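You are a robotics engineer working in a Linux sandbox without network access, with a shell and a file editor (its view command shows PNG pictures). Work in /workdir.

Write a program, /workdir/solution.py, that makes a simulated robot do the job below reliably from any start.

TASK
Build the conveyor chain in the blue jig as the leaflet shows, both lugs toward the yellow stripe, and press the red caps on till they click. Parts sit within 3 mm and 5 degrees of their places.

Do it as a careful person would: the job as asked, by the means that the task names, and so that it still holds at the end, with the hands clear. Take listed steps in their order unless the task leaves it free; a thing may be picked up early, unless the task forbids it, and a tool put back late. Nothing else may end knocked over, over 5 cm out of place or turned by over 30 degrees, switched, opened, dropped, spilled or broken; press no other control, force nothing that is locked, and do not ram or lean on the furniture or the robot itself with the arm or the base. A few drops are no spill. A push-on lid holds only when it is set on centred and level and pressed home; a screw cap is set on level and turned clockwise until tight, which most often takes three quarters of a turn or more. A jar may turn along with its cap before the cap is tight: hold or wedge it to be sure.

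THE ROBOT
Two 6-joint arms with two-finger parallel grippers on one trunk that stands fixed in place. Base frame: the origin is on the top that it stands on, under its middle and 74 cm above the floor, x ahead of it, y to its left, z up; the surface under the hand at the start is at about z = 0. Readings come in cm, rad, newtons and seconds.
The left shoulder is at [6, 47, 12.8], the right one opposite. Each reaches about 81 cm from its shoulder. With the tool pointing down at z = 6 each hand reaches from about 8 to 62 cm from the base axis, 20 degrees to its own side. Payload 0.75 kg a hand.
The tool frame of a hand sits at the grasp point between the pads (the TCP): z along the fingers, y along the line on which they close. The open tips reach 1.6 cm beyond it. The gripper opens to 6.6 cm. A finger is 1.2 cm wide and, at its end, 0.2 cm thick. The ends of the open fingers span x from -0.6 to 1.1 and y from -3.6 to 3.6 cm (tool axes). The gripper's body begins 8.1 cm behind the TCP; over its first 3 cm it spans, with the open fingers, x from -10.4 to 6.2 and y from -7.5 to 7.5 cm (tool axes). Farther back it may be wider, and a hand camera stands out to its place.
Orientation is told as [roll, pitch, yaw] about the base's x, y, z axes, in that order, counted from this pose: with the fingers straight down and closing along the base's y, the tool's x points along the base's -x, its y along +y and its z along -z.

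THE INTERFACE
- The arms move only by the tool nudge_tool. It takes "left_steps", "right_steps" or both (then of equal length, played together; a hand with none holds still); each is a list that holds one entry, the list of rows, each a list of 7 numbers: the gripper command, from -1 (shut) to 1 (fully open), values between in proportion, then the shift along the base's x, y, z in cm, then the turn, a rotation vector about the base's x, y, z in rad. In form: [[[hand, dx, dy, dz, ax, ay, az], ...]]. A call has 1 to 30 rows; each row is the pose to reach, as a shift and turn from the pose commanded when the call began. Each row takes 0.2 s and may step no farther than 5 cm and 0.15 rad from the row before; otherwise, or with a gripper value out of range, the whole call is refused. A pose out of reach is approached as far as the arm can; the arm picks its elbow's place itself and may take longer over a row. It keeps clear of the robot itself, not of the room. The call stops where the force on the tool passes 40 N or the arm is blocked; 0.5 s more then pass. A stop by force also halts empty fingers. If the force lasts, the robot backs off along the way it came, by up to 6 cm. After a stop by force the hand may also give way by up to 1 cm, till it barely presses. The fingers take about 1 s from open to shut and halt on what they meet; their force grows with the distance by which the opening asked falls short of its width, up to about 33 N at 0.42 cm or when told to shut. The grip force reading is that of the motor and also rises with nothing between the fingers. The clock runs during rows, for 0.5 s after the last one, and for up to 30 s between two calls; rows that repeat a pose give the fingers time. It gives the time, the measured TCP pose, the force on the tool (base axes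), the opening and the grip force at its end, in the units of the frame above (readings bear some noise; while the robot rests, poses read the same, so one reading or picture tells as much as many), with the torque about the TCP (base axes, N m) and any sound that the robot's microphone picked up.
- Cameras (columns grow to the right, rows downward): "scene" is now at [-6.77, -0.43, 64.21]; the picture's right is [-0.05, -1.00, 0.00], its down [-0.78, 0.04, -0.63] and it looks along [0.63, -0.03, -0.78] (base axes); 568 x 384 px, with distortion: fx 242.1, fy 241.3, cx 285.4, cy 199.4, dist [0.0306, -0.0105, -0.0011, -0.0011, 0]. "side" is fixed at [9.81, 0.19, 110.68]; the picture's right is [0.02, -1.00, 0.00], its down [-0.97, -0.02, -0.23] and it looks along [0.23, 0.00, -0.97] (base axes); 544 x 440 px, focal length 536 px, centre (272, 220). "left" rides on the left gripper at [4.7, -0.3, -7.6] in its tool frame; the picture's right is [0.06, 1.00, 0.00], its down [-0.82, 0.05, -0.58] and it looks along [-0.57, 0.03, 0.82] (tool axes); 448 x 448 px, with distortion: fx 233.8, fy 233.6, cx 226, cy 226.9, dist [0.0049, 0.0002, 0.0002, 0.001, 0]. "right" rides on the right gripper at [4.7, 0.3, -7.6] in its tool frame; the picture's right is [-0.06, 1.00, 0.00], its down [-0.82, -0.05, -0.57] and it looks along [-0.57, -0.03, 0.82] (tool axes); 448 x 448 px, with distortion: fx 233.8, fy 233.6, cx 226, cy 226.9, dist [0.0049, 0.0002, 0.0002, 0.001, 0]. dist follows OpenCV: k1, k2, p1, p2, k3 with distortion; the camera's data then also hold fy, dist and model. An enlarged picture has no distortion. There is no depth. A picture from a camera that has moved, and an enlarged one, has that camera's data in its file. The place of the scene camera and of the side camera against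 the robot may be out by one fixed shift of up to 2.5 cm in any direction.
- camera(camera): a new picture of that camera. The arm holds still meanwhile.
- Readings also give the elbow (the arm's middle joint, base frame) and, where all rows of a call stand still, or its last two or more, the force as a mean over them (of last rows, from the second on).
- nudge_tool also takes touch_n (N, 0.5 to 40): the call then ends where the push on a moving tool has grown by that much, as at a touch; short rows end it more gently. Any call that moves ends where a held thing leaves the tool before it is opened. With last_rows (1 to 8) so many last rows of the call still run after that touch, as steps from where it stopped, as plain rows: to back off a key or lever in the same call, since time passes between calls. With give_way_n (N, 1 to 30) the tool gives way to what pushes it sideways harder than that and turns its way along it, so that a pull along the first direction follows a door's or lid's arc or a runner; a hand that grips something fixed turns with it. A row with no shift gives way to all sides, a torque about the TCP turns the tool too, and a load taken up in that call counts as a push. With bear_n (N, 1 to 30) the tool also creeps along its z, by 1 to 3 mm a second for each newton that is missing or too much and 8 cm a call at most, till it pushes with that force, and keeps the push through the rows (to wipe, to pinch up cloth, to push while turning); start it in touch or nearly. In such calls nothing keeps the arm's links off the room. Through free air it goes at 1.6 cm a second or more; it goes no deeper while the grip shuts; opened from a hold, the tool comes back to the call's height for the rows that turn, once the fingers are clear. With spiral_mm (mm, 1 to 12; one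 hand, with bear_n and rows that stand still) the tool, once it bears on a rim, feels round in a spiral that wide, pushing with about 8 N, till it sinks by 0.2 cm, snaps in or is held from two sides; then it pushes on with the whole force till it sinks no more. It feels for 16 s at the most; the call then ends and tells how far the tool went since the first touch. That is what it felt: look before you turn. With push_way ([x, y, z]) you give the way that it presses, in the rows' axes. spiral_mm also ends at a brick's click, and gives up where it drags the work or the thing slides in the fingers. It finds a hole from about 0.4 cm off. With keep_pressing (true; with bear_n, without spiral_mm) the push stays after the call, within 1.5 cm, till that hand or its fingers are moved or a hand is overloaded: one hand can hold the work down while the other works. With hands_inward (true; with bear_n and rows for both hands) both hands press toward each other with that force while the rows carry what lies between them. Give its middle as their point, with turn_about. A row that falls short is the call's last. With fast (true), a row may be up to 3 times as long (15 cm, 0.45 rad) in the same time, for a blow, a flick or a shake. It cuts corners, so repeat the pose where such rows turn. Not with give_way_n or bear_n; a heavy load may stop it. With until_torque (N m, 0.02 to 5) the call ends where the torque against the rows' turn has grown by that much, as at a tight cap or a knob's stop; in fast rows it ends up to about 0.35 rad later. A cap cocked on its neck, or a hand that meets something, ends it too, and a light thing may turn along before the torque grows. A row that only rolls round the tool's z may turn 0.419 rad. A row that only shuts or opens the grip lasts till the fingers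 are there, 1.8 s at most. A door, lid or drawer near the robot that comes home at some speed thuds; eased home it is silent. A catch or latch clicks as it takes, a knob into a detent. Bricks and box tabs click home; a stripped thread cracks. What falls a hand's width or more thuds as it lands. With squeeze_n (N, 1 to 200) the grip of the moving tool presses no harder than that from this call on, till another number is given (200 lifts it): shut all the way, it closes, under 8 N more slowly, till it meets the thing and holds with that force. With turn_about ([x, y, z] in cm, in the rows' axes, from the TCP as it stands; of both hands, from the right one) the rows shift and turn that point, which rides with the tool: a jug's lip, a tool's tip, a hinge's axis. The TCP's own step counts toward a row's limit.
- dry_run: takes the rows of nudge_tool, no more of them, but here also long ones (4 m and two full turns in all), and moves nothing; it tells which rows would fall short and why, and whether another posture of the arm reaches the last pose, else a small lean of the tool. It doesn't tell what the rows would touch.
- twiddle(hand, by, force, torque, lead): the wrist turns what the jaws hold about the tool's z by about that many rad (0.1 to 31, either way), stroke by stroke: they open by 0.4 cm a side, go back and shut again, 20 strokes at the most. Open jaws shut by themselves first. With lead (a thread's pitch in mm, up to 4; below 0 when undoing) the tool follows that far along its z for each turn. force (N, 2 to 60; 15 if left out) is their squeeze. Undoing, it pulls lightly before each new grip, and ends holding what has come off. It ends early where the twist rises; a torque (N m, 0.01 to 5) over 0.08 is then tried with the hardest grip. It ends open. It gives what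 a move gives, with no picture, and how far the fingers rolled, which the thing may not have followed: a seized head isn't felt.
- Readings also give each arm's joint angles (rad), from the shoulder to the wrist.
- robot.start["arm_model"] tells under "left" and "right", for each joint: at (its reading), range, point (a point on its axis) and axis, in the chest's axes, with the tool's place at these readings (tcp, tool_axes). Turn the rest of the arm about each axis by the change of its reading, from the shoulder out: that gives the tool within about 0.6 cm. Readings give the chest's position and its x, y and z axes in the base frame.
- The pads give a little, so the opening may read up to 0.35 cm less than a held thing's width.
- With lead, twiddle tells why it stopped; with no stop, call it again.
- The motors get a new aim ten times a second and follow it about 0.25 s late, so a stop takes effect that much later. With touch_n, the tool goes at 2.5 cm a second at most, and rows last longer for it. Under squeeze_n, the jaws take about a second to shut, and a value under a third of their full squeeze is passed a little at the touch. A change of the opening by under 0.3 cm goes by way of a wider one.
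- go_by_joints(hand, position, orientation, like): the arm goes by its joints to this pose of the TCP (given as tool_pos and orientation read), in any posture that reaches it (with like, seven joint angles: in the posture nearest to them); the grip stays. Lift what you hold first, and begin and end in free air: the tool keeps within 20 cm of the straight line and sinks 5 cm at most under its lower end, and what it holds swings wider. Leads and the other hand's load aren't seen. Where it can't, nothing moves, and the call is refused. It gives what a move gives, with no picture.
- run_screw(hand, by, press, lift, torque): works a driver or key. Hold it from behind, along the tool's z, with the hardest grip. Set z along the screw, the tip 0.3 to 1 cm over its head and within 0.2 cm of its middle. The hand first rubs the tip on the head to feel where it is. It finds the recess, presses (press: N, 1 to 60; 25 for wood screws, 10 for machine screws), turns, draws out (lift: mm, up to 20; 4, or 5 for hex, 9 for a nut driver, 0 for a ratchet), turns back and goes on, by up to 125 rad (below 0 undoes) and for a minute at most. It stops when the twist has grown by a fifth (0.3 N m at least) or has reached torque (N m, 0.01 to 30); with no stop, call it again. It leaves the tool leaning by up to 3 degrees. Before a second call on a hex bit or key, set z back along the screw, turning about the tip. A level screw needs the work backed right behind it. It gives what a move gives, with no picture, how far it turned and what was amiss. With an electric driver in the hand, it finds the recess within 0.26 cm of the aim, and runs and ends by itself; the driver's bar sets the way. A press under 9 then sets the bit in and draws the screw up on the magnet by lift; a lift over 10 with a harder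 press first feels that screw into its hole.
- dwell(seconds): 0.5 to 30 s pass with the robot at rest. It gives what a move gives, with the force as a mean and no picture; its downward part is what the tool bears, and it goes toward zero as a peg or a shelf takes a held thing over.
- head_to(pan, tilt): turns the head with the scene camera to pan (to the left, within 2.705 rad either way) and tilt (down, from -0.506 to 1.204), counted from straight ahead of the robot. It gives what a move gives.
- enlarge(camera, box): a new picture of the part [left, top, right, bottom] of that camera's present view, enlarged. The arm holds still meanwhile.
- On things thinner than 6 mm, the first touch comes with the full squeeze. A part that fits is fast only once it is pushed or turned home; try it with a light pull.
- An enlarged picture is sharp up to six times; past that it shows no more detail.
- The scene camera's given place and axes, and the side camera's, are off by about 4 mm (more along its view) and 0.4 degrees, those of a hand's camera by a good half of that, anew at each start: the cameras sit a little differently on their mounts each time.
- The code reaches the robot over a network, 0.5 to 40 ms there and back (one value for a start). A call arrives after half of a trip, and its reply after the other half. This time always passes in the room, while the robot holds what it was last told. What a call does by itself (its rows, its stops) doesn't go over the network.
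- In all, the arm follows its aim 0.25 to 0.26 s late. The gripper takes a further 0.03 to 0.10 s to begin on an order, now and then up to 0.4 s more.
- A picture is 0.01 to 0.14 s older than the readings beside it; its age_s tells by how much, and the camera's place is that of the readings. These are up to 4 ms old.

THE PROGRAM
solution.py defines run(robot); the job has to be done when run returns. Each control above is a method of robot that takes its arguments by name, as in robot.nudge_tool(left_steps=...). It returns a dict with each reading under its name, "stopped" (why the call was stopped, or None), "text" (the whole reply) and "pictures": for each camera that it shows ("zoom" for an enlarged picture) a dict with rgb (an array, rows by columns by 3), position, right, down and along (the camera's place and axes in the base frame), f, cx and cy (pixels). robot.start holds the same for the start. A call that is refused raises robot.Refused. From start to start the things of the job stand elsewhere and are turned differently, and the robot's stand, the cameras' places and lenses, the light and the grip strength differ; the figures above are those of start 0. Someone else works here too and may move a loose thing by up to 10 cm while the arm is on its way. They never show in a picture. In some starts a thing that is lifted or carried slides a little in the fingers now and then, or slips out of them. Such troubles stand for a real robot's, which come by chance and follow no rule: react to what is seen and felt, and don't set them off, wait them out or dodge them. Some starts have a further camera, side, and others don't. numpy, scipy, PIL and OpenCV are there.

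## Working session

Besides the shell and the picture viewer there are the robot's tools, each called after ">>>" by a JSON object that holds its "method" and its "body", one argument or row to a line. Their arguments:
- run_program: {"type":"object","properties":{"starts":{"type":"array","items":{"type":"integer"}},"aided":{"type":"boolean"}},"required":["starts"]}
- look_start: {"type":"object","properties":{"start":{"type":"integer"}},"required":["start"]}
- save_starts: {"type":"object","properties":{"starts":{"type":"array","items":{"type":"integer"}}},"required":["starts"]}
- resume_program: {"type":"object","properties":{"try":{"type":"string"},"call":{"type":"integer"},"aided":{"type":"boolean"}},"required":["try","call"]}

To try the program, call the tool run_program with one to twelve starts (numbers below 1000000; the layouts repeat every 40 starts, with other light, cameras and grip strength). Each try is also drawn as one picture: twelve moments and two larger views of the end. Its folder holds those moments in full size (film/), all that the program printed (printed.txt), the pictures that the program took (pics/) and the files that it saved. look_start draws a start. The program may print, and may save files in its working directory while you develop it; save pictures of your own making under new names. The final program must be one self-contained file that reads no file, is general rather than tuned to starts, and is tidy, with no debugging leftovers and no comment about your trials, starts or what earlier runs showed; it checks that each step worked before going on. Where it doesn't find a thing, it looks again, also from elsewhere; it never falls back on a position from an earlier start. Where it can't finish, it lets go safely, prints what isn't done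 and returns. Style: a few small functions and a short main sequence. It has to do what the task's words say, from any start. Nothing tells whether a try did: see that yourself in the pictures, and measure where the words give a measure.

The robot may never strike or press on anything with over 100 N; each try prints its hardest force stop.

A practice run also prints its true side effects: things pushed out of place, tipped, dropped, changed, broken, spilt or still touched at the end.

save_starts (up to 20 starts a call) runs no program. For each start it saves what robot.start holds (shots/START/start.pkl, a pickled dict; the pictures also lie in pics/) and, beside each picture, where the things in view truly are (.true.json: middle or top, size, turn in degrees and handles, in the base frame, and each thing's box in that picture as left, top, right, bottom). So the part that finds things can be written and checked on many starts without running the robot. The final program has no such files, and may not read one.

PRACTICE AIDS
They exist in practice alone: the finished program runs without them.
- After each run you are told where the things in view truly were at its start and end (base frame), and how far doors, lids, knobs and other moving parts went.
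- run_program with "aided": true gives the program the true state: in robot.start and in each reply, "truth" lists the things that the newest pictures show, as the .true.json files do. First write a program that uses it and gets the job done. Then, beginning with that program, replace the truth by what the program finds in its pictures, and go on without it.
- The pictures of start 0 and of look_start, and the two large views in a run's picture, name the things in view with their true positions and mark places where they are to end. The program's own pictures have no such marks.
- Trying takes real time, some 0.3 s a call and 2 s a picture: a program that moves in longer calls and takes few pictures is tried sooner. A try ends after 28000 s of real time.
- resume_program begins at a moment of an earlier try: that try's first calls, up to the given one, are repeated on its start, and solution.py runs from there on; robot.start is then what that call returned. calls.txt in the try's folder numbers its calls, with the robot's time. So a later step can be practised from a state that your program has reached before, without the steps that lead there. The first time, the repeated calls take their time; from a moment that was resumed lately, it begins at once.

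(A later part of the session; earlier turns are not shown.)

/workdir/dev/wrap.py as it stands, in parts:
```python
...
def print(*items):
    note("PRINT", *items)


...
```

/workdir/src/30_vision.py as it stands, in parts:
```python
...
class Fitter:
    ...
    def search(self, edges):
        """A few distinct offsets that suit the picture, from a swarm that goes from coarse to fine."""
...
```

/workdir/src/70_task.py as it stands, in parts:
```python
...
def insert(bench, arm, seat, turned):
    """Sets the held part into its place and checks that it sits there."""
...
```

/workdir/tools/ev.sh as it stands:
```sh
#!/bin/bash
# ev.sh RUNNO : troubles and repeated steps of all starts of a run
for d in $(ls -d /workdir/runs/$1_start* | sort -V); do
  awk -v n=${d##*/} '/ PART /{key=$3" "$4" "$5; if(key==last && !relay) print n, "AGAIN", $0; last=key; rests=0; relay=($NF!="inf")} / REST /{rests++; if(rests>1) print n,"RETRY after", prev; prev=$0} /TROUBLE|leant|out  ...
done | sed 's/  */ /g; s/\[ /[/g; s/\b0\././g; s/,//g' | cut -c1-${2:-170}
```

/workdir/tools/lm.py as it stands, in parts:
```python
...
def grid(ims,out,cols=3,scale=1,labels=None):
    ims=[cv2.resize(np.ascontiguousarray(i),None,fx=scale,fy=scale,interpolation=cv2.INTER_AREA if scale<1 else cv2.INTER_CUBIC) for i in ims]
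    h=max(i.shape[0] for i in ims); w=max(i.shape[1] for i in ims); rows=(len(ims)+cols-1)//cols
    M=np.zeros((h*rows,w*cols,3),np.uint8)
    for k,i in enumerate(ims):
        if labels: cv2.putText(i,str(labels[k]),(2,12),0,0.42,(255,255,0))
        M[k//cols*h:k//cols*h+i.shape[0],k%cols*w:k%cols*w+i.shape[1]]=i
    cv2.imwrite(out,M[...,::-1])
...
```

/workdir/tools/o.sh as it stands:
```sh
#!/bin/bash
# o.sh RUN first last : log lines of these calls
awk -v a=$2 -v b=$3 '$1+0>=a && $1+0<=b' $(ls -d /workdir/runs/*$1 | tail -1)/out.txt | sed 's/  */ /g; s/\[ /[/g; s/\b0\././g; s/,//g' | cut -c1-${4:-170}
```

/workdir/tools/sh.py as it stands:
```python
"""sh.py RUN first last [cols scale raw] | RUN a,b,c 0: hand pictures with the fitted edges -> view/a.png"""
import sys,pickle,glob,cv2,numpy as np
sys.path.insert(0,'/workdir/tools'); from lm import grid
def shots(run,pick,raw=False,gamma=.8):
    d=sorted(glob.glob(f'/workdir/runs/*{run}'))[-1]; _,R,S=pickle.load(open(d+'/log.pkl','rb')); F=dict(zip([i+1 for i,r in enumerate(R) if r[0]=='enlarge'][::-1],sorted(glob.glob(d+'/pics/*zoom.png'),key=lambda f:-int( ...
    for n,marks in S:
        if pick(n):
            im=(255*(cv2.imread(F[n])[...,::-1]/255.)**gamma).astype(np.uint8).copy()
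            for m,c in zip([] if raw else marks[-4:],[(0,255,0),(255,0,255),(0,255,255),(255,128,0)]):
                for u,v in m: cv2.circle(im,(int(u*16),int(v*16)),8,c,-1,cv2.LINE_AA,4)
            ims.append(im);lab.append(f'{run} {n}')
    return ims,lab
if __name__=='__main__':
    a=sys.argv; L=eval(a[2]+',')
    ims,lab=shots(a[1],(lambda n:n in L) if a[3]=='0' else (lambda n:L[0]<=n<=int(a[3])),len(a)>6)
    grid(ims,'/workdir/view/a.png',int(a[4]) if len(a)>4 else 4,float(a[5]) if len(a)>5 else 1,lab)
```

>>> {"method": "run_program", "body": {
  "starts": [0,2,3,4,5,6,7,8,9,10]
}}

```text
start 0: the program ran to its end; ended at 537 s after 389 calls; force stops 0; side effects: none; picture: runs/011_start0/film.png
truly, at the start (base frame, cm): pin link middle [27.1, 6.5, 2.3], turned 130.0 degrees; lug plate middle [30.3, -27.1, 1.4], turned -86.0 degrees; pin link middle [18.5, 29.2, 2.3], turned 144.0 degrees; lug plate middle [55.2, -36.1, 1.4], turned -59.0 degrees; bush link middle [58.0, 30.7, 1.4], turned 152.0 degrees; inner plate middle [33.7, 38.7, 1.6], turned -106.0 degrees; bush link middle [45.9, 9.6, 1.4], turned -53.0 degrees; inner plate middle [39.5, 36.9, 1.6], turned -109.0 degrees; bush link middle [45.3, 0.7, 1.4], turned 16.0 degrees; inner plate middle [45.2, 35.1, 1.6], turned -106.0 degrees; chain roller middle [43.4, -17.3, 0.9], turned 3.0 degrees; chain roller middle [23.8, -30.9, 0.9], turned -7.0 degrees; chain roller middle [46.7, -27.5, 0.9], turned 107.0 degrees; chain roller middle [45.0, -7.8, 0.9], turned 4.0 degrees; chain roller middle [61.4, -24.6, 0.9], turned 150.0 degrees; chain roller middle [49.0, -16.4, 0.9], turned 80.0 degrees
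truly, at the end (base frame, cm): pin link middle [36.5, -2.2, 3.8], turned 90.0 degrees; lug plate middle [30.3, -27.1, 1.4], turned -86.0 degrees; pin link middle [36.5, 10.3, 3.8], turned -90.0 degrees; lug plate middle [55.2, -36.1, 1.4], turned -59.0 degrees; bush link middle [36.5, 16.6, 3.2], turned -90.0 degrees; inner plate middle [33.7, 38.7, 1.6], turned -106.0 degrees; bush link middle [36.5, 4.0, 3.3], turned 89.0 degrees; inner plate middle [39.5, 36.9, 1.6], turned -109.0 degrees; bush link middle [36.5, -8.6, 3.2], turned 90.0 degrees; inner plate middle [45.2, 35.1, 1.6], turned -106.0 degrees; chain roller middle [43.4, -17.3, 0.9], turned 3.0 degrees; chain roller middle [23.8, -30.9, 0.9], turned -7.0 degrees; chain roller middle [46.7, -27.5, 0.9], turned 107.0 degrees; chain roller middle [36.5, 19.7, 3.2], turned 169.0 degrees; chain roller middle [61.4, -24.6, 0.9], turned 150.0 degrees; chain roller middle [48.9, -16.5, 0.9], turned 80.0 degrees
calls 389 troubles 8 parts 14 rests 6  389 PRINT Not finished, as a roller could not be put in. Still to put in: 5 x roller, 3 x inner plate, 2 x lug plate, 4 x cap.

start 2: the program ran to its end; ended at 987 s after 626 calls; force stops 0; side effects: none; picture: runs/011_start2/film.png
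truly, at the start (base frame, cm): pin link middle [22.7, 3.1, 2.3], turned -27.0 degrees; lug plate middle [25.1, -27.3, 1.4], turned 23.0 degrees; pin link middle [16.8, 28.4, 2.3], turned -27.0 degrees; lug plate middle [24.8, -44.4, 1.4], turned 149.0 degrees; bush link middle [12.9, 19.8, 1.4], turned -19.0 degrees; inner plate middle [39.6, 27.3, 1.6], turned -94.0 degrees; bush link middle [40.5, -2.2, 1.4], turned -16.0 degrees; inner plate middle [45.6, 26.8, 1.6], turned -97.0 degrees; bush link middle [49.7, -32.3, 1.4], turned -129.0 degrees; inner plate middle [51.5, 26.4, 1.6], turned -94.0 degrees; chain roller middle [37.8, -21.4, 0.9], turned 73.0 degrees; chain roller middle [34.7, -31.0, 0.9], turned -151.0 degrees; chain roller middle [42.1, -12.7, 0.9], turned 62.0 degrees; chain roller middle [16.6, -30.9, 0.9], turned 85.0 degrees; chain roller middle [23.1, -5.8, 0.9], turned -21.0 degrees; chain roller middle [47.7, -41.9, 0.9], turned -107.0 degrees
truly, at the end (base frame, cm): pin link middle [31.5, -7.3, 3.8], turned 90.0 degrees; lug plate middle [32.0, 5.3, 6.0], turned -90.0 degrees; pin link middle [31.5, 5.3, 3.8], turned 90.0 degrees; lug plate middle [32.1, -7.3, 6.0], turned -90.0 degrees; bush link middle [31.5, 11.6, 3.2], turned -90.0 degrees; inner plate middle [31.5, 11.6, 4.4], turned 90.0 degrees; bush link middle [31.5, -1.0, 3.3], turned -90.0 degrees; inner plate middle [31.6, -1.0, 4.4], turned 90.0 degrees; bush link middle [31.5, -13.6, 3.2], turned -91.0 degrees; inner plate middle [31.5, -13.6, 4.4], turned -91.0 degrees; chain roller middle [31.6, 2.2, 3.2], turned -47.0 degrees; chain roller middle [31.6, -10.4, 3.2], turned 13.0 degrees; chain roller middle [31.6, 8.5, 3.2], turned 47.0 degrees; chain roller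 middle [31.6, -4.1, 3.2], turned 115.0 degrees; chain roller middle [31.5, 14.7, 3.2], turned 159.0 degrees; chain roller middle [31.4, -16.7, 3.2], turned 74.0 degrees
calls 626 troubles 1 parts 21 rests 21

start 3: the program ran to its end; ended at 475 s after 423 calls; force stops 0; side effects: none; picture: runs/011_start3/film.png
truly, at the start (base frame, cm): pin link middle [33.6, -7.7, 2.3], turned 105.0 degrees; lug plate middle [14.6, -29.9, 1.4], turned -79.0 degrees; pin link middle [12.8, 9.9, 2.3], turned -82.0 degrees; lug plate middle [28.9, -37.5, 1.4], turned -48.0 degrees; bush link middle [34.7, 13.2, 1.4], turned 66.0 degrees; inner plate middle [15.6, 30.6, 1.6], turned -86.0 degrees; bush link middle [16.0, -11.7, 1.4], turned 115.0 degrees; inner plate middle [21.6, 31.0, 1.6], turned -89.0 degrees; bush link middle [50.7, -28.4, 1.4], turned -173.0 degrees; inner plate middle [27.6, 31.3, 1.6], turned -86.0 degrees; chain roller middle [40.5, -8.4, 0.9], turned -76.0 degrees; chain roller middle [37.8, -29.7, 0.9], turned -111.0 degrees; chain roller middle [39.8, -19.9, 0.9], turned 68.0 degrees; chain roller middle [-0.9, -23.8, 0.9], turned -78.0 degrees; chain roller middle [6.0, -18.6, 0.9], turned 163.0 degrees; chain roller middle [31.4, -18.0, 0.9], turned -52.0 degrees
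truly, at the end (base frame, cm): pin link middle [26.5, -2.3, 3.8], turned 90.0 degrees; lug plate middle [14.6, -29.9, 1.4], turned -79.0 degrees; pin link middle [26.5, 10.3, 3.8], turned 89.0 degrees; lug plate middle [28.9, -37.5, 1.4], turned -48.0 degrees; bush link middle [26.5, 16.6, 3.2], turned 90.0 degrees; inner plate middle [15.6, 30.6, 1.6], turned -86.0 degrees; bush link middle [18.2, -3.4, 1.0], turned 57.0 degrees; inner plate middle [21.6, 31.0, 1.6], turned -89.0 degrees; bush link middle [26.5, -8.6, 3.2], turned -90.0 degrees; inner plate middle [27.6, 31.3, 1.6], turned -86.0 degrees; chain roller middle [40.5, -8.4, 0.9], turned -76.0 degrees; chain roller middle [37.8, -29.7, 0.9], turned -111.0 degrees; chain roller middle [39.8, -19.9, 0.9], turned 68.0 degrees; chain roller middle [-0.9, -23.8, 0.9], turned -78.0 degrees; chain roller middle [6.0, -18.6, 0.9], turned 163.0 degrees; chain roller middle [31.4, -18.0, 0.9], turned -52.0 degrees
calls 423 troubles 8 parts 5 rests 4  423 PRINT Not finished, as a bush link could not be put in. Still to put in: 1 x bush link, 6 x roller, 3 x inner plate, 2 x lug plate, 4 x cap.

start 4: the program ran to its end; ended at 1065 s after 708 calls; force stops 0; side effects: none; picture: runs/011_start4/film.png
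truly, at the start (base frame, cm): pin link middle [48.2, 0.3, 2.3], turned 99.0 degrees; lug plate middle [53.9, -24.6, 1.4], turned -132.0 degrees; pin link middle [47.4, 22.8, 2.3], turned -176.0 degrees; lug plate middle [30.4, -28.7, 1.4], turned 151.0 degrees; bush link middle [48.0, 38.4, 1.4], turned 62.0 degrees; inner plate middle [26.9, 30.8, 1.6], turned -85.0 degrees; bush link middle [43.5, 12.0, 1.4], turned 94.0 degrees; inner plate middle [32.9, 31.2, 1.6], turned -88.0 degrees; bush link middle [28.3, 11.7, 1.4], turned -53.0 degrees; inner plate middle [38.8, 31.6, 1.6], turned -85.0 degrees; chain roller middle [29.4, -14.6, 0.9], turned 158.0 degrees; chain roller middle [22.0, -20.6, 0.9], turned 119.0 degrees; chain roller middle [44.9, -22.2, 0.9], turned 111.0 degrees; chain roller middle [61.7, -39.4, 0.9], turned 114.0 degrees; chain roller middle [15.0, -1.4, 0.9], turned -131.0 degrees; chain roller middle [17.0, -32.5, 0.9], turned -170.0 degrees
truly, at the end (base frame, cm): pin link middle [36.5, -2.2, 3.8], turned 91.0 degrees; lug plate middle [37.0, 10.4, 6.0], turned -91.0 degrees; pin link middle [36.5, 10.4, 3.8], turned -90.0 degrees; lug plate middle [37.0, -2.3, 6.0], turned -89.0 degrees; bush link middle [36.5, 16.6, 3.2], turned 91.0 degrees; inner plate middle [36.5, -8.5, 4.4], turned 90.0 degrees; bush link middle [36.5, 4.1, 3.3], turned 90.0 degrees; inner plate middle [36.5, 4.1, 4.4], turned -90.0 degrees; bush link middle [36.5, -8.6, 3.2], turned -90.0 degrees; inner plate middle [36.6, 16.6, 4.4], turned -89.0 degrees; chain roller middle [36.6, 13.5, 3.2], turned -97.0 degrees; chain roller middle [36.5, 7.2, 3.2], turned -61.0 degrees; chain roller middle [36.5, 0.9, 3.2], turned 6.0 degrees; chain roller middle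 [36.5, -11.7, 3.2], turned -95.0 degrees; chain roller middle [36.6, 19.8, 3.2], turned 124.0 degrees; chain roller middle [36.6, -5.4, 3.2], turned 40.0 degrees
calls 708 troubles 2 parts 22 rests 20

start 5: the program ran to its end; ended at 283 s after 193 calls; force stops 0; side effects: none; picture: runs/011_start5/film.png
truly, at the start (base frame, cm): pin link middle [13.0, 23.8, 2.3], turned -133.0 degrees; lug plate middle [43.4, -39.8, 1.4], turned 56.0 degrees; pin link middle [26.9, 31.3, 2.3], turned 99.0 degrees; lug plate middle [27.1, 9.4, 1.4], turned -107.0 degrees; bush link middle [18.6, 11.4, 1.4], turned 63.0 degrees; inner plate middle [45.9, 36.8, 1.6], turned -103.0 degrees; bush link middle [44.8, 18.4, 1.4], turned -23.0 degrees; inner plate middle [51.7, 35.4, 1.6], turned -106.0 degrees; bush link middle [44.3, 3.4, 1.4], turned -108.0 degrees; inner plate middle [57.5, 34.0, 1.6], turned -103.0 degrees; chain roller middle [46.8, -12.6, 0.9], turned 13.0 degrees; chain roller middle [39.1, -18.2, 0.9], turned -97.0 degrees; chain roller middle [47.8, -30.7, 0.9], turned -72.0 degrees; chain roller middle [30.4, -19.8, 0.9], turned -178.0 degrees; chain roller middle [17.5, -14.4, 0.9], turned 2.0 degrees; chain roller middle [66.1, -23.4, 0.9], turned 176.0 degrees
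truly, at the end (base frame, cm): pin link middle [36.5, -2.3, 3.8], turned -90.0 degrees; lug plate middle [43.4, -39.8, 1.4], turned 56.0 degrees; pin link middle [36.4, 10.3, 3.8], turned -90.0 degrees; lug plate middle [27.1, 9.4, 1.4], turned -107.0 degrees; bush link middle [19.4, 11.7, 1.4], turned 103.0 degrees; inner plate middle [45.9, 36.8, 1.6], turned -103.0 degrees; bush link middle [36.5, 16.7, 3.2], turned 90.0 degrees; inner plate middle [51.7, 35.4, 1.6], turned -106.0 degrees; bush link middle [36.5, -8.6, 3.2], turned -90.0 degrees; inner plate middle [57.5, 34.0, 1.6], turned -103.0 degrees; chain roller middle [46.8, -12.6, 0.9], turned 13.0 degrees; chain roller middle [39.1, -18.2, 0.9], turned -97.0 degrees; chain roller middle [47.8, -30.7, 0.9], turned -72.0 degrees; chain roller middle [30.4, -19.8, 0.9], turned -178.0 degrees; chain roller middle [17.5, -14.4, 0.9], turned 2.0 degrees; chain roller middle [66.1, -23.4, 0.9], turned 176.0 degrees
calls 193 troubles 2 parts 6 rests 4  192 PRINT Not finished, as the left arm was stopped: stopped in row 1 (left hand): the held thing left the tool; the commanded pose is now the measured one. Still to put in: 1 x bush link, 6 x roller, 3 x inner plate, 2 x lug plate, 4 x cap.

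start 6: the program ran to its end; ended at 992 s after 663 calls; force stops 0; side effects: none; picture: runs/011_start6/film.png
truly, at the start (base frame, cm): pin link middle [28.1, 17.7, 2.3], turned 166.0 degrees; lug plate middle [10.5, -22.8, 1.4], turned -161.0 degrees; pin link middle [23.2, 28.1, 2.3], turned -95.0 degrees; lug plate middle [61.0, -34.0, 1.4], turned -114.0 degrees; bush link middle [12.6, 14.5, 1.4], turned 36.0 degrees; inner plate middle [43.2, 36.3, 1.6], turned -96.0 degrees; bush link middle [44.1, 12.6, 1.4], turned -98.0 degrees; inner plate middle [49.2, 35.6, 1.6], turned -99.0 degrees; bush link middle [45.2, -2.5, 1.4], turned 106.0 degrees; inner plate middle [55.1, 34.9, 1.6], turned -96.0 degrees; chain roller middle [25.7, -12.8, 0.9], turned 90.0 degrees; chain roller middle [41.9, -24.5, 0.9], turned -20.0 degrees; chain roller middle [33.0, -29.9, 0.9], turned 108.0 degrees; chain roller middle [48.1, -39.8, 0.9], turned 143.0 degrees; chain roller middle [24.6, -41.1, 0.9], turned 63.0 degrees; chain roller middle [30.4, -18.7, 0.9], turned 167.0 degrees
truly, at the end (base frame, cm): pin link middle [36.5, -2.2, 3.8], turned -89.0 degrees; lug plate middle [37.0, 10.4, 6.0], turned -90.0 degrees; pin link middle [36.5, 10.4, 3.8], turned 90.0 degrees; lug plate middle [37.1, -2.2, 6.0], turned -89.0 degrees; bush link middle [36.5, 16.7, 3.2], turned 90.0 degrees; inner plate middle [36.5, 16.7, 4.4], turned 91.0 degrees; bush link middle [36.5, 4.1, 3.3], turned 90.0 degrees; inner plate middle [36.5, 4.2, 4.4], turned 90.0 degrees; bush link middle [36.6, -8.6, 3.2], turned 89.0 degrees; inner plate middle [36.6, -8.6, 4.4], turned 89.0 degrees; chain roller middle [36.5, 19.8, 3.2], turned -31.0 degrees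; chain roller middle [36.6, 7.2, 3.2], turned -6.0 degrees; chain roller middle [36.5, 1.0, 3.2], turned 2.0 degrees; chain roller middle [36.6, -5.4, 3.2], turned -58.0 degrees; chain roller middle [36.6, -11.7, 3.2], turned 138.0 degrees; chain roller middle [36.5, 13.5, 3.2], turned 77.0 degrees
calls 663 troubles 0 parts 20 rests 22

start 7: the program ran to its end; ended at 432 s after 309 calls; force stops 0; side effects: none; picture: runs/011_start7/film.png
truly, at the start (base frame, cm): pin link middle [11.3, 8.4, 2.3], turned 140.0 degrees; lug plate middle [48.4, -35.1, 1.4], turned -9.0 degrees; pin link middle [22.5, 28.0, 2.3], turned 176.0 degrees; lug plate middle [46.0, -25.0, 1.4], turned 2.0 degrees; bush link middle [42.9, 24.8, 1.4], turned -27.0 degrees; inner plate middle [35.8, 38.3, 1.6], turned -77.0 degrees; bush link middle [56.1, 27.8, 1.4], turned -179.0 degrees; inner plate middle [41.6, 39.5, 1.6], turned -80.0 degrees; bush link middle [47.1, -1.8, 1.4], turned 48.0 degrees; inner plate middle [47.5, 40.8, 1.6], turned -77.0 degrees; chain roller middle [50.3, 11.2, 0.9], turned -20.0 degrees; chain roller middle [30.2, 6.3, 0.9], turned 54.0 degrees; chain roller middle [42.2, -11.7, 0.9], turned 58.0 degrees; chain roller middle [55.7, -25.2, 0.9], turned -116.0 degrees; chain roller middle [9.5, -18.9, 0.9], turned 171.0 degrees; chain roller middle [19.9, -3.5, 0.9], turned 4.0 degrees
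truly, at the end (base frame, cm): pin link middle [36.5, 10.3, 3.8], turned -90.0 degrees; lug plate middle [48.4, -35.1, 1.4], turned -9.0 degrees; pin link middle [29.0, 13.9, 1.6], turned 14.0 degrees; lug plate middle [46.0, -25.0, 1.4], turned 2.0 degrees; bush link middle [42.9, 24.8, 1.4], turned -27.0 degrees; inner plate middle [35.8, 38.3, 1.6], turned -77.0 degrees; bush link middle [56.1, 27.8, 1.4], turned -179.0 degrees; inner plate middle [41.6, 39.5, 1.6], turned -80.0 degrees; bush link middle [47.1, -1.8, 1.4], turned 48.0 degrees; inner plate middle [47.5, 40.8, 1.6], turned -77.0 degrees; chain roller middle [50.3, 11.2, 0.9], turned -20.0 degrees; chain roller middle [30.2, 6.3, 0.9], turned 54.0 degrees; chain roller middle [42.2, -11.7, 0.9], turned 58.0 degrees; chain roller middle [55.7, -25.2, 0.9], turned -116.0 degrees; chain roller middle [9.5, -18.9, 0.9], turned 171.0 degrees; chain roller middle [19.9, -3.5, 0.9], turned 4.0 degrees
calls 309 troubles 10 parts 8 rests 1  309 PRINT Not finished, as a pin link could not be put in. Still to put in: 1 x pin link, 3 x bush link, 6 x roller, 3 x inner plate, 2 x lug plate, 4 x cap.

start 8: the program ran to its end; ended at 197 s after 144 calls; force stops 0; side effects: none; picture: runs/011_start8/film.png
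truly, at the start (base frame, cm): pin link middle [15.6, -10.7, 2.3], turned 171.0 degrees; lug plate middle [24.2, -19.3, 1.4], turned -4.0 degrees; pin link middle [32.7, 39.9, 2.3], turned 122.0 degrees; lug plate middle [39.8, -26.5, 1.4], turned -161.0 degrees; bush link middle [46.6, 18.0, 1.4], turned -107.0 degrees; inner plate middle [44.2, 32.5, 1.6], turned -85.0 degrees; bush link middle [46.0, 3.9, 1.4], turned -86.0 degrees; inner plate middle [50.2, 32.9, 1.6], turned -88.0 degrees; bush link middle [47.5, -9.1, 1.4], turned -86.0 degrees; inner plate middle [56.2, 33.3, 1.6], turned -85.0 degrees; chain roller middle [64.1, -24.2, 0.9], turned -84.0 degrees; chain roller middle [20.6, -3.8, 0.9], turned 64.0 degrees; chain roller middle [57.5, -26.6, 0.9], turned -65.0 degrees; chain roller middle [48.8, -41.6, 0.9], turned -100.0 degrees; chain roller middle [42.6, -33.4, 0.9], turned -104.0 degrees; chain roller middle [20.3, -28.1, 0.9], turned -53.0 degrees
truly, at the end (base frame, cm): pin link middle [12.4, 0.2, 2.3], turned -6.0 degrees; lug plate middle [24.2, -19.3, 1.4], turned -4.0 degrees; pin link middle [36.5, 10.4, 3.8], turned 90.0 degrees; lug plate middle [39.8, -26.5, 1.4], turned -161.0 degrees; bush link middle [46.6, 18.0, 1.4], turned -107.0 degrees; inner plate middle [44.2, 32.5, 1.6], turned -85.0 degrees; bush link middle [46.0, 3.9, 1.4], turned -86.0 degrees; inner plate middle [50.2, 32.9, 1.6], turned -88.0 degrees; bush link middle [47.5, -9.1, 1.4], turned -86.0 degrees; inner plate middle [56.2, 33.3, 1.6], turned -85.0 degrees; chain roller middle [64.1, -24.2, 0.9], turned -84.0 degrees; chain roller middle [20.6, -3.8, 0.9], turned 64.0 degrees; chain roller middle [57.5, -26.6, 0.9], turned -65.0 degrees; chain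 roller middle [48.8, -41.6, 0.9], turned -100.0 degrees; chain roller middle [42.6, -33.4, 0.9], turned -104.0 degrees; chain roller middle [20.3, -28.1, 0.9], turned -53.0 degrees
, postures, *arguments, **options)
  File "solution.py", line 615, in play
    raise Trouble(f"the {self.side} arm was stopped: {reply['stopped']}")
<run_path>.Trouble: the right arm was stopped: stopped in row 2 (right hand): the held thing left the tool; the commanded pose is now the measured one

start 9: the program ran to its end; ended at 106 s after 72 calls; force stops 0; side effects: none; picture: runs/011_start9/film.png
truly, at the start (base frame, cm): pin link middle [10.7, 24.5, 2.3], turned -113.0 degrees; lug plate middle [27.7, -29.8, 1.4], turned 3.0 degrees; pin link middle [26.7, 27.5, 2.3], turned 176.0 degrees; lug plate middle [29.1, 2.1, 1.4], turned -140.0 degrees; bush link middle [45.1, 16.4, 1.4], turned -131.0 degrees; inner plate middle [37.5, 32.7, 1.6], turned -92.0 degrees; bush link middle [27.8, 16.1, 1.4], turned -14.0 degrees; inner plate middle [43.5, 32.3, 1.6], turned -95.0 degrees; bush link middle [45.4, -6.5, 1.4], turned -96.0 degrees; inner plate middle [49.5, 32.0, 1.6], turned -92.0 degrees; chain roller middle [42.5, -15.5, 0.9], turned 139.0 degrees; chain roller middle [65.9, -25.9, 0.9], turned -65.0 degrees; chain roller middle [43.7, -27.0, 0.9], turned -26.0 degrees; chain roller middle [24.3, -7.4, 0.9], turned 100.0 degrees; chain roller middle [34.6, -20.3, 0.9], turned 93.0 degrees; chain roller middle [22.2, -15.5, 0.9], turned -124.0 degrees
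truly, at the end (base frame, cm): pin link middle [22.3, 11.5, 2.3], turned -16.0 degrees; lug plate middle [27.7, -29.8, 1.4], turned 3.0 degrees; pin link middle [36.4, 10.3, 3.8], turned -90.0 degrees; lug plate middle [29.1, 2.1, 1.4], turned -140.0 degrees; bush link middle [45.1, 16.4, 1.4], turned -131.0 degrees; inner plate middle [37.5, 32.7, 1.6], turned -92.0 degrees; bush link middle [27.8, 16.1, 1.4], turned -14.0 degrees; inner plate middle [43.5, 32.3, 1.6], turned -95.0 degrees; bush link middle [45.4, -6.5, 1.4], turned -96.0 degrees; inner plate middle [49.5, 32.0, 1.6], turned -92.0 degrees; chain roller middle [42.5, -15.5, 0.9], turned 139.0 degrees; chain roller middle [65.9, -25.9, 0.9], turned -65.0 degrees; chain roller middle [43.7, -27.0, 0.9], turned -26.0 degrees; chain roller middle [24.3, -7.4, 0.9], turned 100.0 degrees; chain roller middle [34.6, -20.3, 0.9], turned 93.0 degrees; chain roller middle [22.2, -15.5, 0.9], turned -124.0 degrees
calls 72 troubles 1 parts 2 rests 1   71 PRINT Not finished, as the left arm was stopped: stopped in row 1 (left hand): the held thing left the tool; the commanded pose is now the measured one. Still to put in: 1 x pin link, 3 x bush link, 6 x roller, 3 x inner plate, 2 x lug plate, 4 x cap.

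start 10: the program ran to its end; ended at 1075 s after 752 calls; force stops 0; side effects: none; picture: runs/011_start10/film.png
truly, at the start (base frame, cm): pin link middle [12.1, 4.7, 2.3], turned 67.0 degrees; lug plate middle [19.9, -22.9, 1.4], turned -133.0 degrees; pin link middle [28.9, 8.1, 2.3], turned 141.0 degrees; lug plate middle [31.4, -21.3, 1.4], turned 75.0 degrees; bush link middle [45.3, 24.2, 1.4], turned -116.0 degrees; inner plate middle [30.6, 39.9, 1.6], turned -112.0 degrees; bush link middle [45.8, 10.6, 1.4], turned 157.0 degrees; inner plate middle [36.2, 37.5, 1.6], turned -115.0 degrees; bush link middle [48.9, -3.6, 1.4], turned -67.0 degrees; inner plate middle [41.7, 35.1, 1.6], turned -112.0 degrees; chain roller middle [22.7, -37.0, 0.9], turned 150.0 degrees; chain roller middle [22.6, -3.2, 0.9], turned -166.0 degrees; chain roller middle [47.6, -20.7, 0.9], turned 148.0 degrees; chain roller middle [58.3, -25.6, 0.9], turned 157.0 degrees; chain roller middle [21.0, -13.0, 0.9], turned -121.0 degrees; chain roller middle [59.0, -33.3, 0.9], turned -13.0 degrees
truly, at the end (base frame, cm): pin link middle [36.6, -2.2, 3.8], turned 90.0 degrees; lug plate middle [37.0, -2.3, 6.0], turned -90.0 degrees; pin link middle [36.5, 10.3, 3.8], turned -90.0 degrees; lug plate middle [37.0, 10.3, 6.0], turned -89.0 degrees; bush link middle [36.5, 16.6, 3.2], turned -90.0 degrees; inner plate middle [36.5, 16.6, 4.4], turned 90.0 degrees; bush link middle [36.5, 4.0, 3.3], turned -90.0 degrees; inner plate middle [36.5, 4.1, 4.4], turned -90.0 degrees; bush link middle [36.5, -8.6, 3.2], turned -91.0 degrees; inner plate middle [36.5, -8.6, 4.4], turned 89.0 degrees; chain roller middle [36.4, -11.7, 3.2], turned -119.0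 degrees; chain roller middle [36.5, 19.8, 3.2], turned -61.0 degrees; chain roller middle [36.5, 7.1, 3.2], turned 178.0 degrees; chain roller middle [36.6, 0.9, 3.2], turned 158.0 degrees; chain roller middle [36.5, 13.4, 3.2], turned 46.0 degrees; chain roller middle [36.6, -5.5, 3.2], turned 32.0 degrees
calls 752 troubles 6 parts 26 rests 22
```

```bash
cd /workdir; bash tools/ev.sh 011 150 | grep -v AGAIN | awk '{k=$1; $2=$2; t=$0; sub(/^[^ ]+ [0-9]+ /,"",t); if(k t!=last) print; last=k t}' | sed 's/011_start/s/'
```

```text
s0 208 TROUBLE the right hand does not get to its place
s2 147 TROUBLE the bush link is not seen where it should be
s2 RETRY after 245 REST roller [-.13 .08 1.79 .15 .31 -.16]
s3 158 TROUBLE the bush link slipped out of the fingers
s3 192 TROUBLE no further bush link is found
s4 108 TROUBLE the left hand does not get to its place
s4 591 TROUBLE the cap is not seen where it should be
s5 65 TROUBLE the pin link slipped out of the fingers
s5 191 TROUBLE the bush link slipped out of the fingers
s6 RETRY after 246 REST roller [-.17 .05 1.78 .16 .42 .15]
s6 RETRY after 255 REST roller [-.22 -.05 1.73 .01 .54 -.09]
s7 44 TROUBLE the pin link slipped out of the fingers
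s7 77 TROUBLE the left hand does not get to its place
s7 153 TROUBLE no further pin link is found
s7 166 TROUBLE the pin link is out of reach
s7 221 TROUBLE no further pin link is found
s7 232 TROUBLE the pin link is out of reach
s7 265 TROUBLE no further pin link is found
s7 276 TROUBLE the pin link is out of reach
s8 71 r move 104.00 [17.73 -9.96 9.29] [-18.4 -8.23 -.71 -.2 -1.17 -129.9 ] w .00 F [1.6 6.5 .4] heard: thud stopped in row 8 (right hand): th
s8 71 TROUBLE the pin link slipped out of the fingers
s8 88 TROUBLE the pin link is not seen where it should be
s8 138 TROUBLE the right hand does not get to its place
s8 143 r move 196.00 [12.13 -.14 3.51] [.1 -.15 2.54 1.16 -.05 -.2 ] w .00 F [-.6 .5 3.0] right hand out of reach approached as far as the arm
s9 70 l move 102.50 [21.95 11.37 9.88] [-14.37 13.92 -.12 7.22 -8.59 -101.09] w .85 F [-2.3 4.8 -.7] heard: thud
s9 70 TROUBLE the pin link slipped out of the fingers
s10 RETRY after 289 REST roller [-.15 .05 2.06 .16 .01 -.04]
s10 RETRY after 388 REST inner plate [.22 .26 .36 -.06 -.67 .09]
s10 478 TROUBLE the right hand does not get to its place
s10 579 TROUBLE the cap is out of reach
s10 602 TROUBLE the left hand does not get to its place
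s10 615 TROUBLE the cap is out of reach
```

```bash
cd /workdir && for x in "3 155 158" "5 62 65" "5 188 192" "7 41 44" "8 68 71" "8 136 143" "9 67 71"; do set -- $x; echo == $1; bash tools/o.sh 011_start$1 $2 $3 200 | grep -v -E "PRINT|TROUBLE"; done
```

```text
== 3
 155 r move 229.80 [15.97 -11.5 .1 ] [.06 -.03 .08 .07 -.05 .04] w 3.96 F [.3 .3 7.8]
 155 PICK bush link [.03 .04 -.12 .09 .04 .03]
 156 r grip 230.70 [15.82 -11.5 .12] w 2.77 F [.7 2.7 -.1]
 157 r move 233.10 [15.9 -11.7 10.08] [.07 -.19 .08 .14 -.33 -.38] w 2.77 F [1.0 1.2 -4.6]
 158 r move 236.60 [19.49 -5.67 9.64] [-6.76 -9.7 -.36 -8.37 -9.11 122. ] w .00 F [2.8 5.9 .0] stopped in row 15 (right hand): the held thing left the tool; the commanded pose is now the measured one
== 5
 62 l move 95.30 [12.66 23.61 .08] [-.02 .04 .17 .02 -.1 -.01] w 4.03 F [.5 .0 12.0]
 62 PICK pin link [.01 .04 -.03 -.06 -.08 -. ]
 63 l grip 96.20 [12.62 23.65 .08] w 2.72 F [.7 -2.2 -.2]
 64 l move 98.50 [12.69 23.84 10.06] [.07 .19 .06 .04 -.33 .19] w 2.72 F [.1 -.4 -5.3]
 65 l move 103.20 [23.43 11.1 9.47] [-12.57 13.65 -.53 8.9 -10.68 -107.07] w .00 F [.2 .0 .1] stopped in row 18 (left hand): the held thing left the tool; the commanded pose is now the measured one
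== 5
 188 l settle 274.90 [18.33 11.3 .65] [.09 -.01 .04 -.14 -.04 .08] w 4.06 F [.5 -1.0 2.3]
 189 l move 276.40 [18.25 11.42 -.05] [.01 .11 .14 -.15 -.02 .05] w 4.06 F [1.5 -.6 8.4]
 189 PICK bush link [-.1 -.04 -.06 .08 -.12 .05]
 190 l grip 277.40 [18.12 11.49 -.04] w 2.75 F [1.2 -2.5 .4]
 191 l move 279.70 [18.03 11.37 10.03] [-.09 -.12 .03 -.13 .3 -.22] w .00 F [-.1 .2 -4.9]
 192 l move 280.40 [18.02 11.36 10.06] [-6.98 -28.64 -12.94 .18 -.05 62.83] w .00 F [-.6 -.6 .0] stopped in row 1 (left hand): the held thing left the tool; the commanded pose is now the measured one
== 7
 41 l grip 68.80 [21.37 27.76 -.08] w 2.74 F [-.7 -1.5 -.1]
 42 l move 71.10 [21.28 27.89 10.11] [-.09 .13 .11 -.49 -.2 .13] w 2.74 F [-.2 -.3 -5.0]
 44 l move 80.20 [34.3 11.61 8.95] [-1.09 1.52 -1.05 .58 .96 -20.44] w .00 F [5.1 -7.2 -.6] stopped in row 19 (left hand): the held thing left the tool; the commanded pose is now the measured one
== 8
 68 r move 98.70 [15.17 -10.48 -.13] [.07 -.05 .13 -.08 -.02 -.15] w 4.00 F [1.8 .2 11.3]
 68 PICK pin link [.08 -.04 -.07 -.08 -.03 -.15]
 69 r grip 99.60 [15.17 -10.56 -.11] w 2.73 F [.7 -1.6 -.6]
 70 r move 102.00 [15.17 -10.79 9.87] [. -.23 -.13 -.32 -.26 .06] w 2.73 F [-.2 -.1 -5.4]
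 71 r move 104.00 [17.73 -9.96 9.29] [-18.4 -8.23 -.71 -.2 -1.17 -129.9 ] w .00 F [1.6 6.5 .4] heard: thud stopped in row 8 (right hand): the held thing left the tool; the commanded pose is now the me
== 8
 136 r settle 178.50 [35.87 -2.27 2.22] [-.17 -.37 .1 -.67 .57 -.07] w 2.73 F [1.4 2.2 1.6]
 137 r settle 180.00 [35.85 -2.19 2.12] [-.19 -.29 . -.78 .57 .05] w 2.73 F [-.2 1.2 .8]
 138 r settle 181.50 [35.78 -2.36 1.87] [-.26 -.46 -.24 -1.12 .74 .05] w 2.73 F [-3.7 -5.5 .3]
 139 r move 183.60 [35.78 -2.46 9.89] [. -.1 -.11 -.89 .31 -.19] w 2.73 F [.7 -.1 -4.6]
 141 r move 193.20 [12.01 -.21 10.28] [-.01 -.23 .28 1.67 -.22 -.23] w 2.73 F [.7 3.7 -2.7]
 142 r settle 194.70 [12.08 -.1 6.15] [.05 -.11 .18 1.95 -.18 -.21] w 2.73 F [-.3 1.6 2.3]
 143 r move 196.00 [12.13 -.14 3.51] [.1 -.15 2.54 1.16 -.05 -.2 ] w .00 F [-.6 .5 3.0] right hand out of reach approached as far as the arm can: row 4 (row 4: the arm would meet the robot's body; sho
== 9
 67 l move 95.50 [10.69 24.14 .02] [.04 . .17 -.12 .15 -.15] w 4.02 F [.6 -.3 8.4]
 67 PICK pin link [.01 -.04 -.04 .06 .17 -.17]
 68 l grip 96.40 [10.53 24.16 .01] w 2.73 F [-1.5 -2.7 -.5]
 69 l move 98.70 [10.56 24.2 10.21] [.02 .04 .21 -.44 -.38 .25] w 2.73 F [.6 .6 -3.4]
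 70 l move 102.50 [21.95 11.37 9.88] [-14.37 13.92 -.12 7.22 -8.59 -101.09] w .85 F [-2.3 4.8 -.7] heard: thud
 71 l move 103.20 [21.94 11.39 9.89] [-3.06 -28.61 -13.11 .31 .11 -12.29] w .00 F [-.7 1.8 -.3] stopped in row 1 (left hand): the held thing left the tool; the commanded pose is now the measured one
```

```bash
cd /workdir && cat > tools/held.py <<'E'
import sys,re,glob,numpy as np
for d in sorted(glob.glob(f'/workdir/runs/{sys.argv[1]}')):
    out=[];cur=None
    for l in open(d+'/out.txt'):
        if ' PART ' in l:
            m=re.findall(r'\[([^\]]*)\]',l); cur=[l.split()[2][:3],int(float(m[1].split()[0])),np.zeros(6),'']; out.append(cur)
        elif 'fit see_load' in l: cur[2]+=np.array(re.search(r'\[([^\]]*)\]',l)[1].split(),float)
        elif 'TROUBLE' in l: cur[3]='SLIP' if 'slipped' in l else 'T'
    print(d.split('/')[-1],' '.join(f"{c[0]}{c[1]}({10*c[2][0]:.0f},{10*c[2][2]:.0f},{c[2][4]:.0f}){c[3]}".replace('-0','0') for c in out if c[3]!='T' or abs(c[2]).max()>0))
E
python tools/held.py '01[01]_*'
```

```text
010_start1 pin10(0,0,0) pin10(0,0,0) bus0(0,0,0) bus0(0,0,1) bus0(1,1,0) rol20(0,0,1) rol20(0,0,0) rol0(0,0,0) rol0(1,0,0) rol0(1,0,0) rol10(0,0,0) inn-25(0,0,0) inn0(0,0,0) inn20(1,0,0) inn0(0,0,1) lug-12(0,0,0) lug-25(0,0,0) cap10(0,-1,0) cap0(0,0,0) cap0(1,0,-1) cap0(0,2,0)
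010_start3 pin0(0,0,0) pin0(1,-2,0) bus-25(-1,0,0) bus0(-1,0,0) bus10(0,0,0) rol28(0,0,0) rol28(0,0,-2) rol10(-1,0,0) rol0(2,0,0) rol0(0,0,0) rol0(1,0,0) inn20(0,-1,1) inn0(0,0,0) inn0(-1,0,1)
011_start0 pin0(-1,0,0) pin-12(1,1,0) bus-25(0,0,0) bus-12(1,0,0) bus0(-2,1,1) rol28(0,0,0)
011_start10 pin0(0,1,0) pin-12(1,0,0) bus28(1,1,0) bus0(0,0,0) bus0(0,0,1) rol0(1,1,-1) rol20(0,0,1) rol20(0,0,-1) rol-12(0,0,0) rol10(0,0,0) rol0(0,1,-1) inn28(0,-1,2) inn0(0,0,1) inn0(0,0,1) lug28(0,0,0)T lug0(0,0,0) lug0(1,0,0) cap0(0,-1,-1) cap10(1,0,-2) cap10(0,-1,-1) cap0(1,0,-1)
011_start2 pin0(0,0,0) pin0(1,0,0) bus0(0,0,0) bus0(0,0,0) bus0(1,0,0) rol10(0,0,0) rol20(-1,0,3) rol10(0,0,0) rol0(0,0,0) rol0(1,0,0) rol0(0,0,0) inn28(1,0,1) inn0(0,0,-1) inn0(0,0,1) lug10(0,0,0) lug0(0,0,0) cap0(1,0,-1) cap10(0,0,0) cap10(1,1,0) cap0(0,-1,-1)
011_start3 pin0(1,0,0) pin0(0,0,0) bus-25(0,0,0) bus0(-1,0,1)
011_start4 pin0(0,-1,0) pin20(0,0,0) bus20(0,1,0)T bus0(0,0,0) bus0(0,0,0) bus0(-1,0,1) rol0(0,1,0) rol28(3,3,0) rol20(0,0,0) rol10(0,0,0) rol20(1,1,0) rol10(-2,1,0) inn28(0,0,0) inn0(-1,0,1) inn0(-1,0,1) lug28(0,0,0) lug0(0,0,0) cap0(-1,0,0) cap0(-1,0,0) cap10(1,2,-1) cap10(0,0,0)
011_start5 pin0(1,0,0) pin10(0,0,0)SLIP pin10(-1,0,0) bus20(-1,1,0) bus0(0,0,0) bus0(0,0,0)SLIP
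011_start6 pin0(0,0,0) pin10(0,0,0) bus28(0,0,0) bus0(0,0,0) bus0(0,0,0) rol20(0,1,0) rol35(1,-1,-6) rol20(0,0,0) rol10(1,0,-1) rol0(1,0,0) rol0(0,0,0) inn28(0,0,8) inn0(1,0,1) inn0(0,-1,1) lug35(0,-1,3) lug-25(0,-1,0) cap0(0,0,-1) cap0(0,0,0) cap0(0,0,1) cap0(1,0,-2)
011_start7 pin0(0,0,0)SLIP pin-12(2,0,0)T pin0(4,0,0)T
011_start8 pin0(0,0,0) pin0(0,0,0)SLIP pin0(1,0,0)T
011_start9 pin0(1,0,0) pin10(0,0,0)SLIP
```

```bash
cd /workdir && bash tools/o.sh 011_start0 199 208 260 | head -8; bash tools/o.sh 011_start4 98 108 130;  bash tools/o.sh 011_start10 469 478 130; python - <<'E'
import sys; sys.path.insert(0,'tools')
from sh import shots; from lm import grid
import subprocess,re
def first(run,pat,after,k=0):
    L=[int(l.split()[0]) for l in open(f'runs/{run}/out.txt') if pat in l and int(l.split()[0])>=after]; return L[k]
I=[];B=[]
a=first('011_start6','PART inner',0,2)
for run,n in (('011_start6',first('011_start6','fit learn',a)),('011_start6',first('011_start6','fit align',238)),('011_start8',first('011_start8','fit see_load',120)),('011_start7',first('011_start7','fit see_load',60))):
    i,b=shots(run,lambda m:m==n); I+=i;B+=b
grid(I,'view/a.png',4,.85,B)
E
```

```text
 199 r move 300.20 [48.33 -16.75 9.69] [-.2 .14 -.31 .14 .42 -.4 ] w 3.86 F [-6.1 -8.9 -.5]
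 200 r settle 301.70 [48.43 -16.77 7.34] [-.1 .12 -.16 .59 .45 .04] w 3.86 F [-.1 1.4 2.2]
 201 fit learn 193 .83 [-.02 .05 -. .69 .89 .03] z -.00
 202 r move 303.50 [48.65 -16.83 3.12] [.12 -.02 .1 -.24 -.16 -.39] w 4.56 F [1.9 2.0 2.6]
 203 r settle 305.10 [48.61 -16.83 2.56] [.08 -.01 .03 -.27 -.05 -.16] w 4.56 F [1.2 .6 2.2]
 204 fit pick 186 .88 [.05 -.05 -.04 -.18 -.31 . ] z -.00
 205 r settle 306.70 [48.73 -16.41 1.9 ] [.15 .44 .82 1.05 -.81 .47] w 4.56 F [4.7 5.1 12.0]
 206 r settle 308.20 [48.69 -16.86 1.75] [.11 -. .66 .53 -.26 -.27] w 4.56 F [-3.6 -3.0 16.4]
 98 l settle 134.90 [28.3 11.56 .67] [.06 .01 .03 -.23 -.15 .06] w 4.02 F [.7 -.6 2.7]
 99 l move 136.40 [28.22 11.57 .07] [-.02 .01 .24 -.12 .16 .04] w 4.01 F [-1.3 3.6 6.8]
 99 PICK bush link [.03 .01 .03 .2 -.01 -.03]
 100 l grip 137.30 [27.86 11.27 .09] w 2.75 F [-1.1 -1.7 1.3]
 101 l move 139.60 [27.81 11.38 9.77] [-.05 .12 -.23 .33 .21 -.01] w 2.75 F [-1.1 -.6 -4.2]
 102 l move 145.00 [36.49 -8.36 9.33] [.09 .31 -.67 1.15 .57 -.3 ] w 2.75 F [-8.1 12.1 -3.4]
 103 l settle 146.50 [36.46 -8.38 7.43] [.06 .28 -.83 .96 .67 -. ] w 2.75 F [9.2 -14.3 -.6]
 104 fit see_load 272 .74 [.04 -.02 .09 .75 .28 -.17] z 7.27
 104 fit learn 390 .81 [.15 .16 -.09 . -.08 -.14] z -.09
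 104 ALIGN [.1 -.12 -.96 -1.23 .02 -.23]
 105 l settle 148.20 [36.42 -8.34 5.98] [-.09 .18 -.5 .43 .2 -.03] w 2.75 F [-.8 1.2 -.2]
 106 l settle 149.70 [36.62 -8.81 7.23] [.11 -.28 .75 -.59 -.3 .21] w 2.75 F [.9 -1.5 1.7]
 107 l settle 151.20 [36.55 -8.28 5.46] [.04 .25 -1.02 .38 .16 -.16] w 2.75 F [5.6 -6.4 1.2]
 108 l settle 152.70 [36.22 -8.55 7.22] [-.29 -.03 .75 -.07 -.23 -.21] w 2.75 F [-2.1 2.9 .1]
 108 PRINT Looking again: the left hand does not get to its place.
 108 TROUBLE the left hand does not get to its place
 469 r move 690.60 [31.12 -21.03 .16] [-.07 .01 .15 -.44 -.25 .21] w 4.95 F [2.5 4.1 8.0]
 469 PICK lug plate [-.01 -.07 -.05 .41 -.36 .02]
 470 r grip 691.60 [31.2 -21.05 .17] w 3.76 F [.1 .5 .1]
 471 r move 693.90 [31.11 -21.14 10.06] [-.09 -.09 .06 .05 -.32 -.54] w 3.76 F [.1 -.3 -4.4]
 472 r move 699.90 [36.38 10.31 9.23] [-.38 -.1 -.77 -1.1 .12 .33] w 3.76 F [-6.7 -11.4 -2.8]
 473 r settle 701.40 [36.61 10.21 7.46] [-.15 -.2 -.76 -1.04 -.1 -.11] w 3.76 F [2.3 1.1 .9]
 474 fit see_load 266 .77 [.01 -. .01 -.23 -.22 .24] z 7.25
 474 fit learn 559 .69 [-.03 -.16 -.05 -.44 .38 -.33] z .00
 474 ALIGN [.17 .09 -.91 .37 .79 -.32]
 475 r settle 703.40 [36.8 10.4 6.52] [.02 .1 -.05 -.12 .01 -.2 ] w 3.76 F [-3.3 -5.1 -.6]
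 476 r settle 704.90 [36.66 10.23 6.08] [-.13 -.07 -.49 -.25 .26 .24] w 3.76 F [3.8 5.4 .5]
 477 r settle 706.40 [36.68 10.26 6.47] [-.1 -.04 -.1 .04 -.1 -.22] w 3.76 F [3.7 4.6 1.3]
 478 r settle 707.90 [36.94 10.4 7.24] [.16 .09 .67 .42 -.1 .07] w 3.76 F [1.8 1.6 2.1]
 478 PRINT Looking again: the right hand does not get to its place.
 478 TROUBLE the right hand does not get to its place
```

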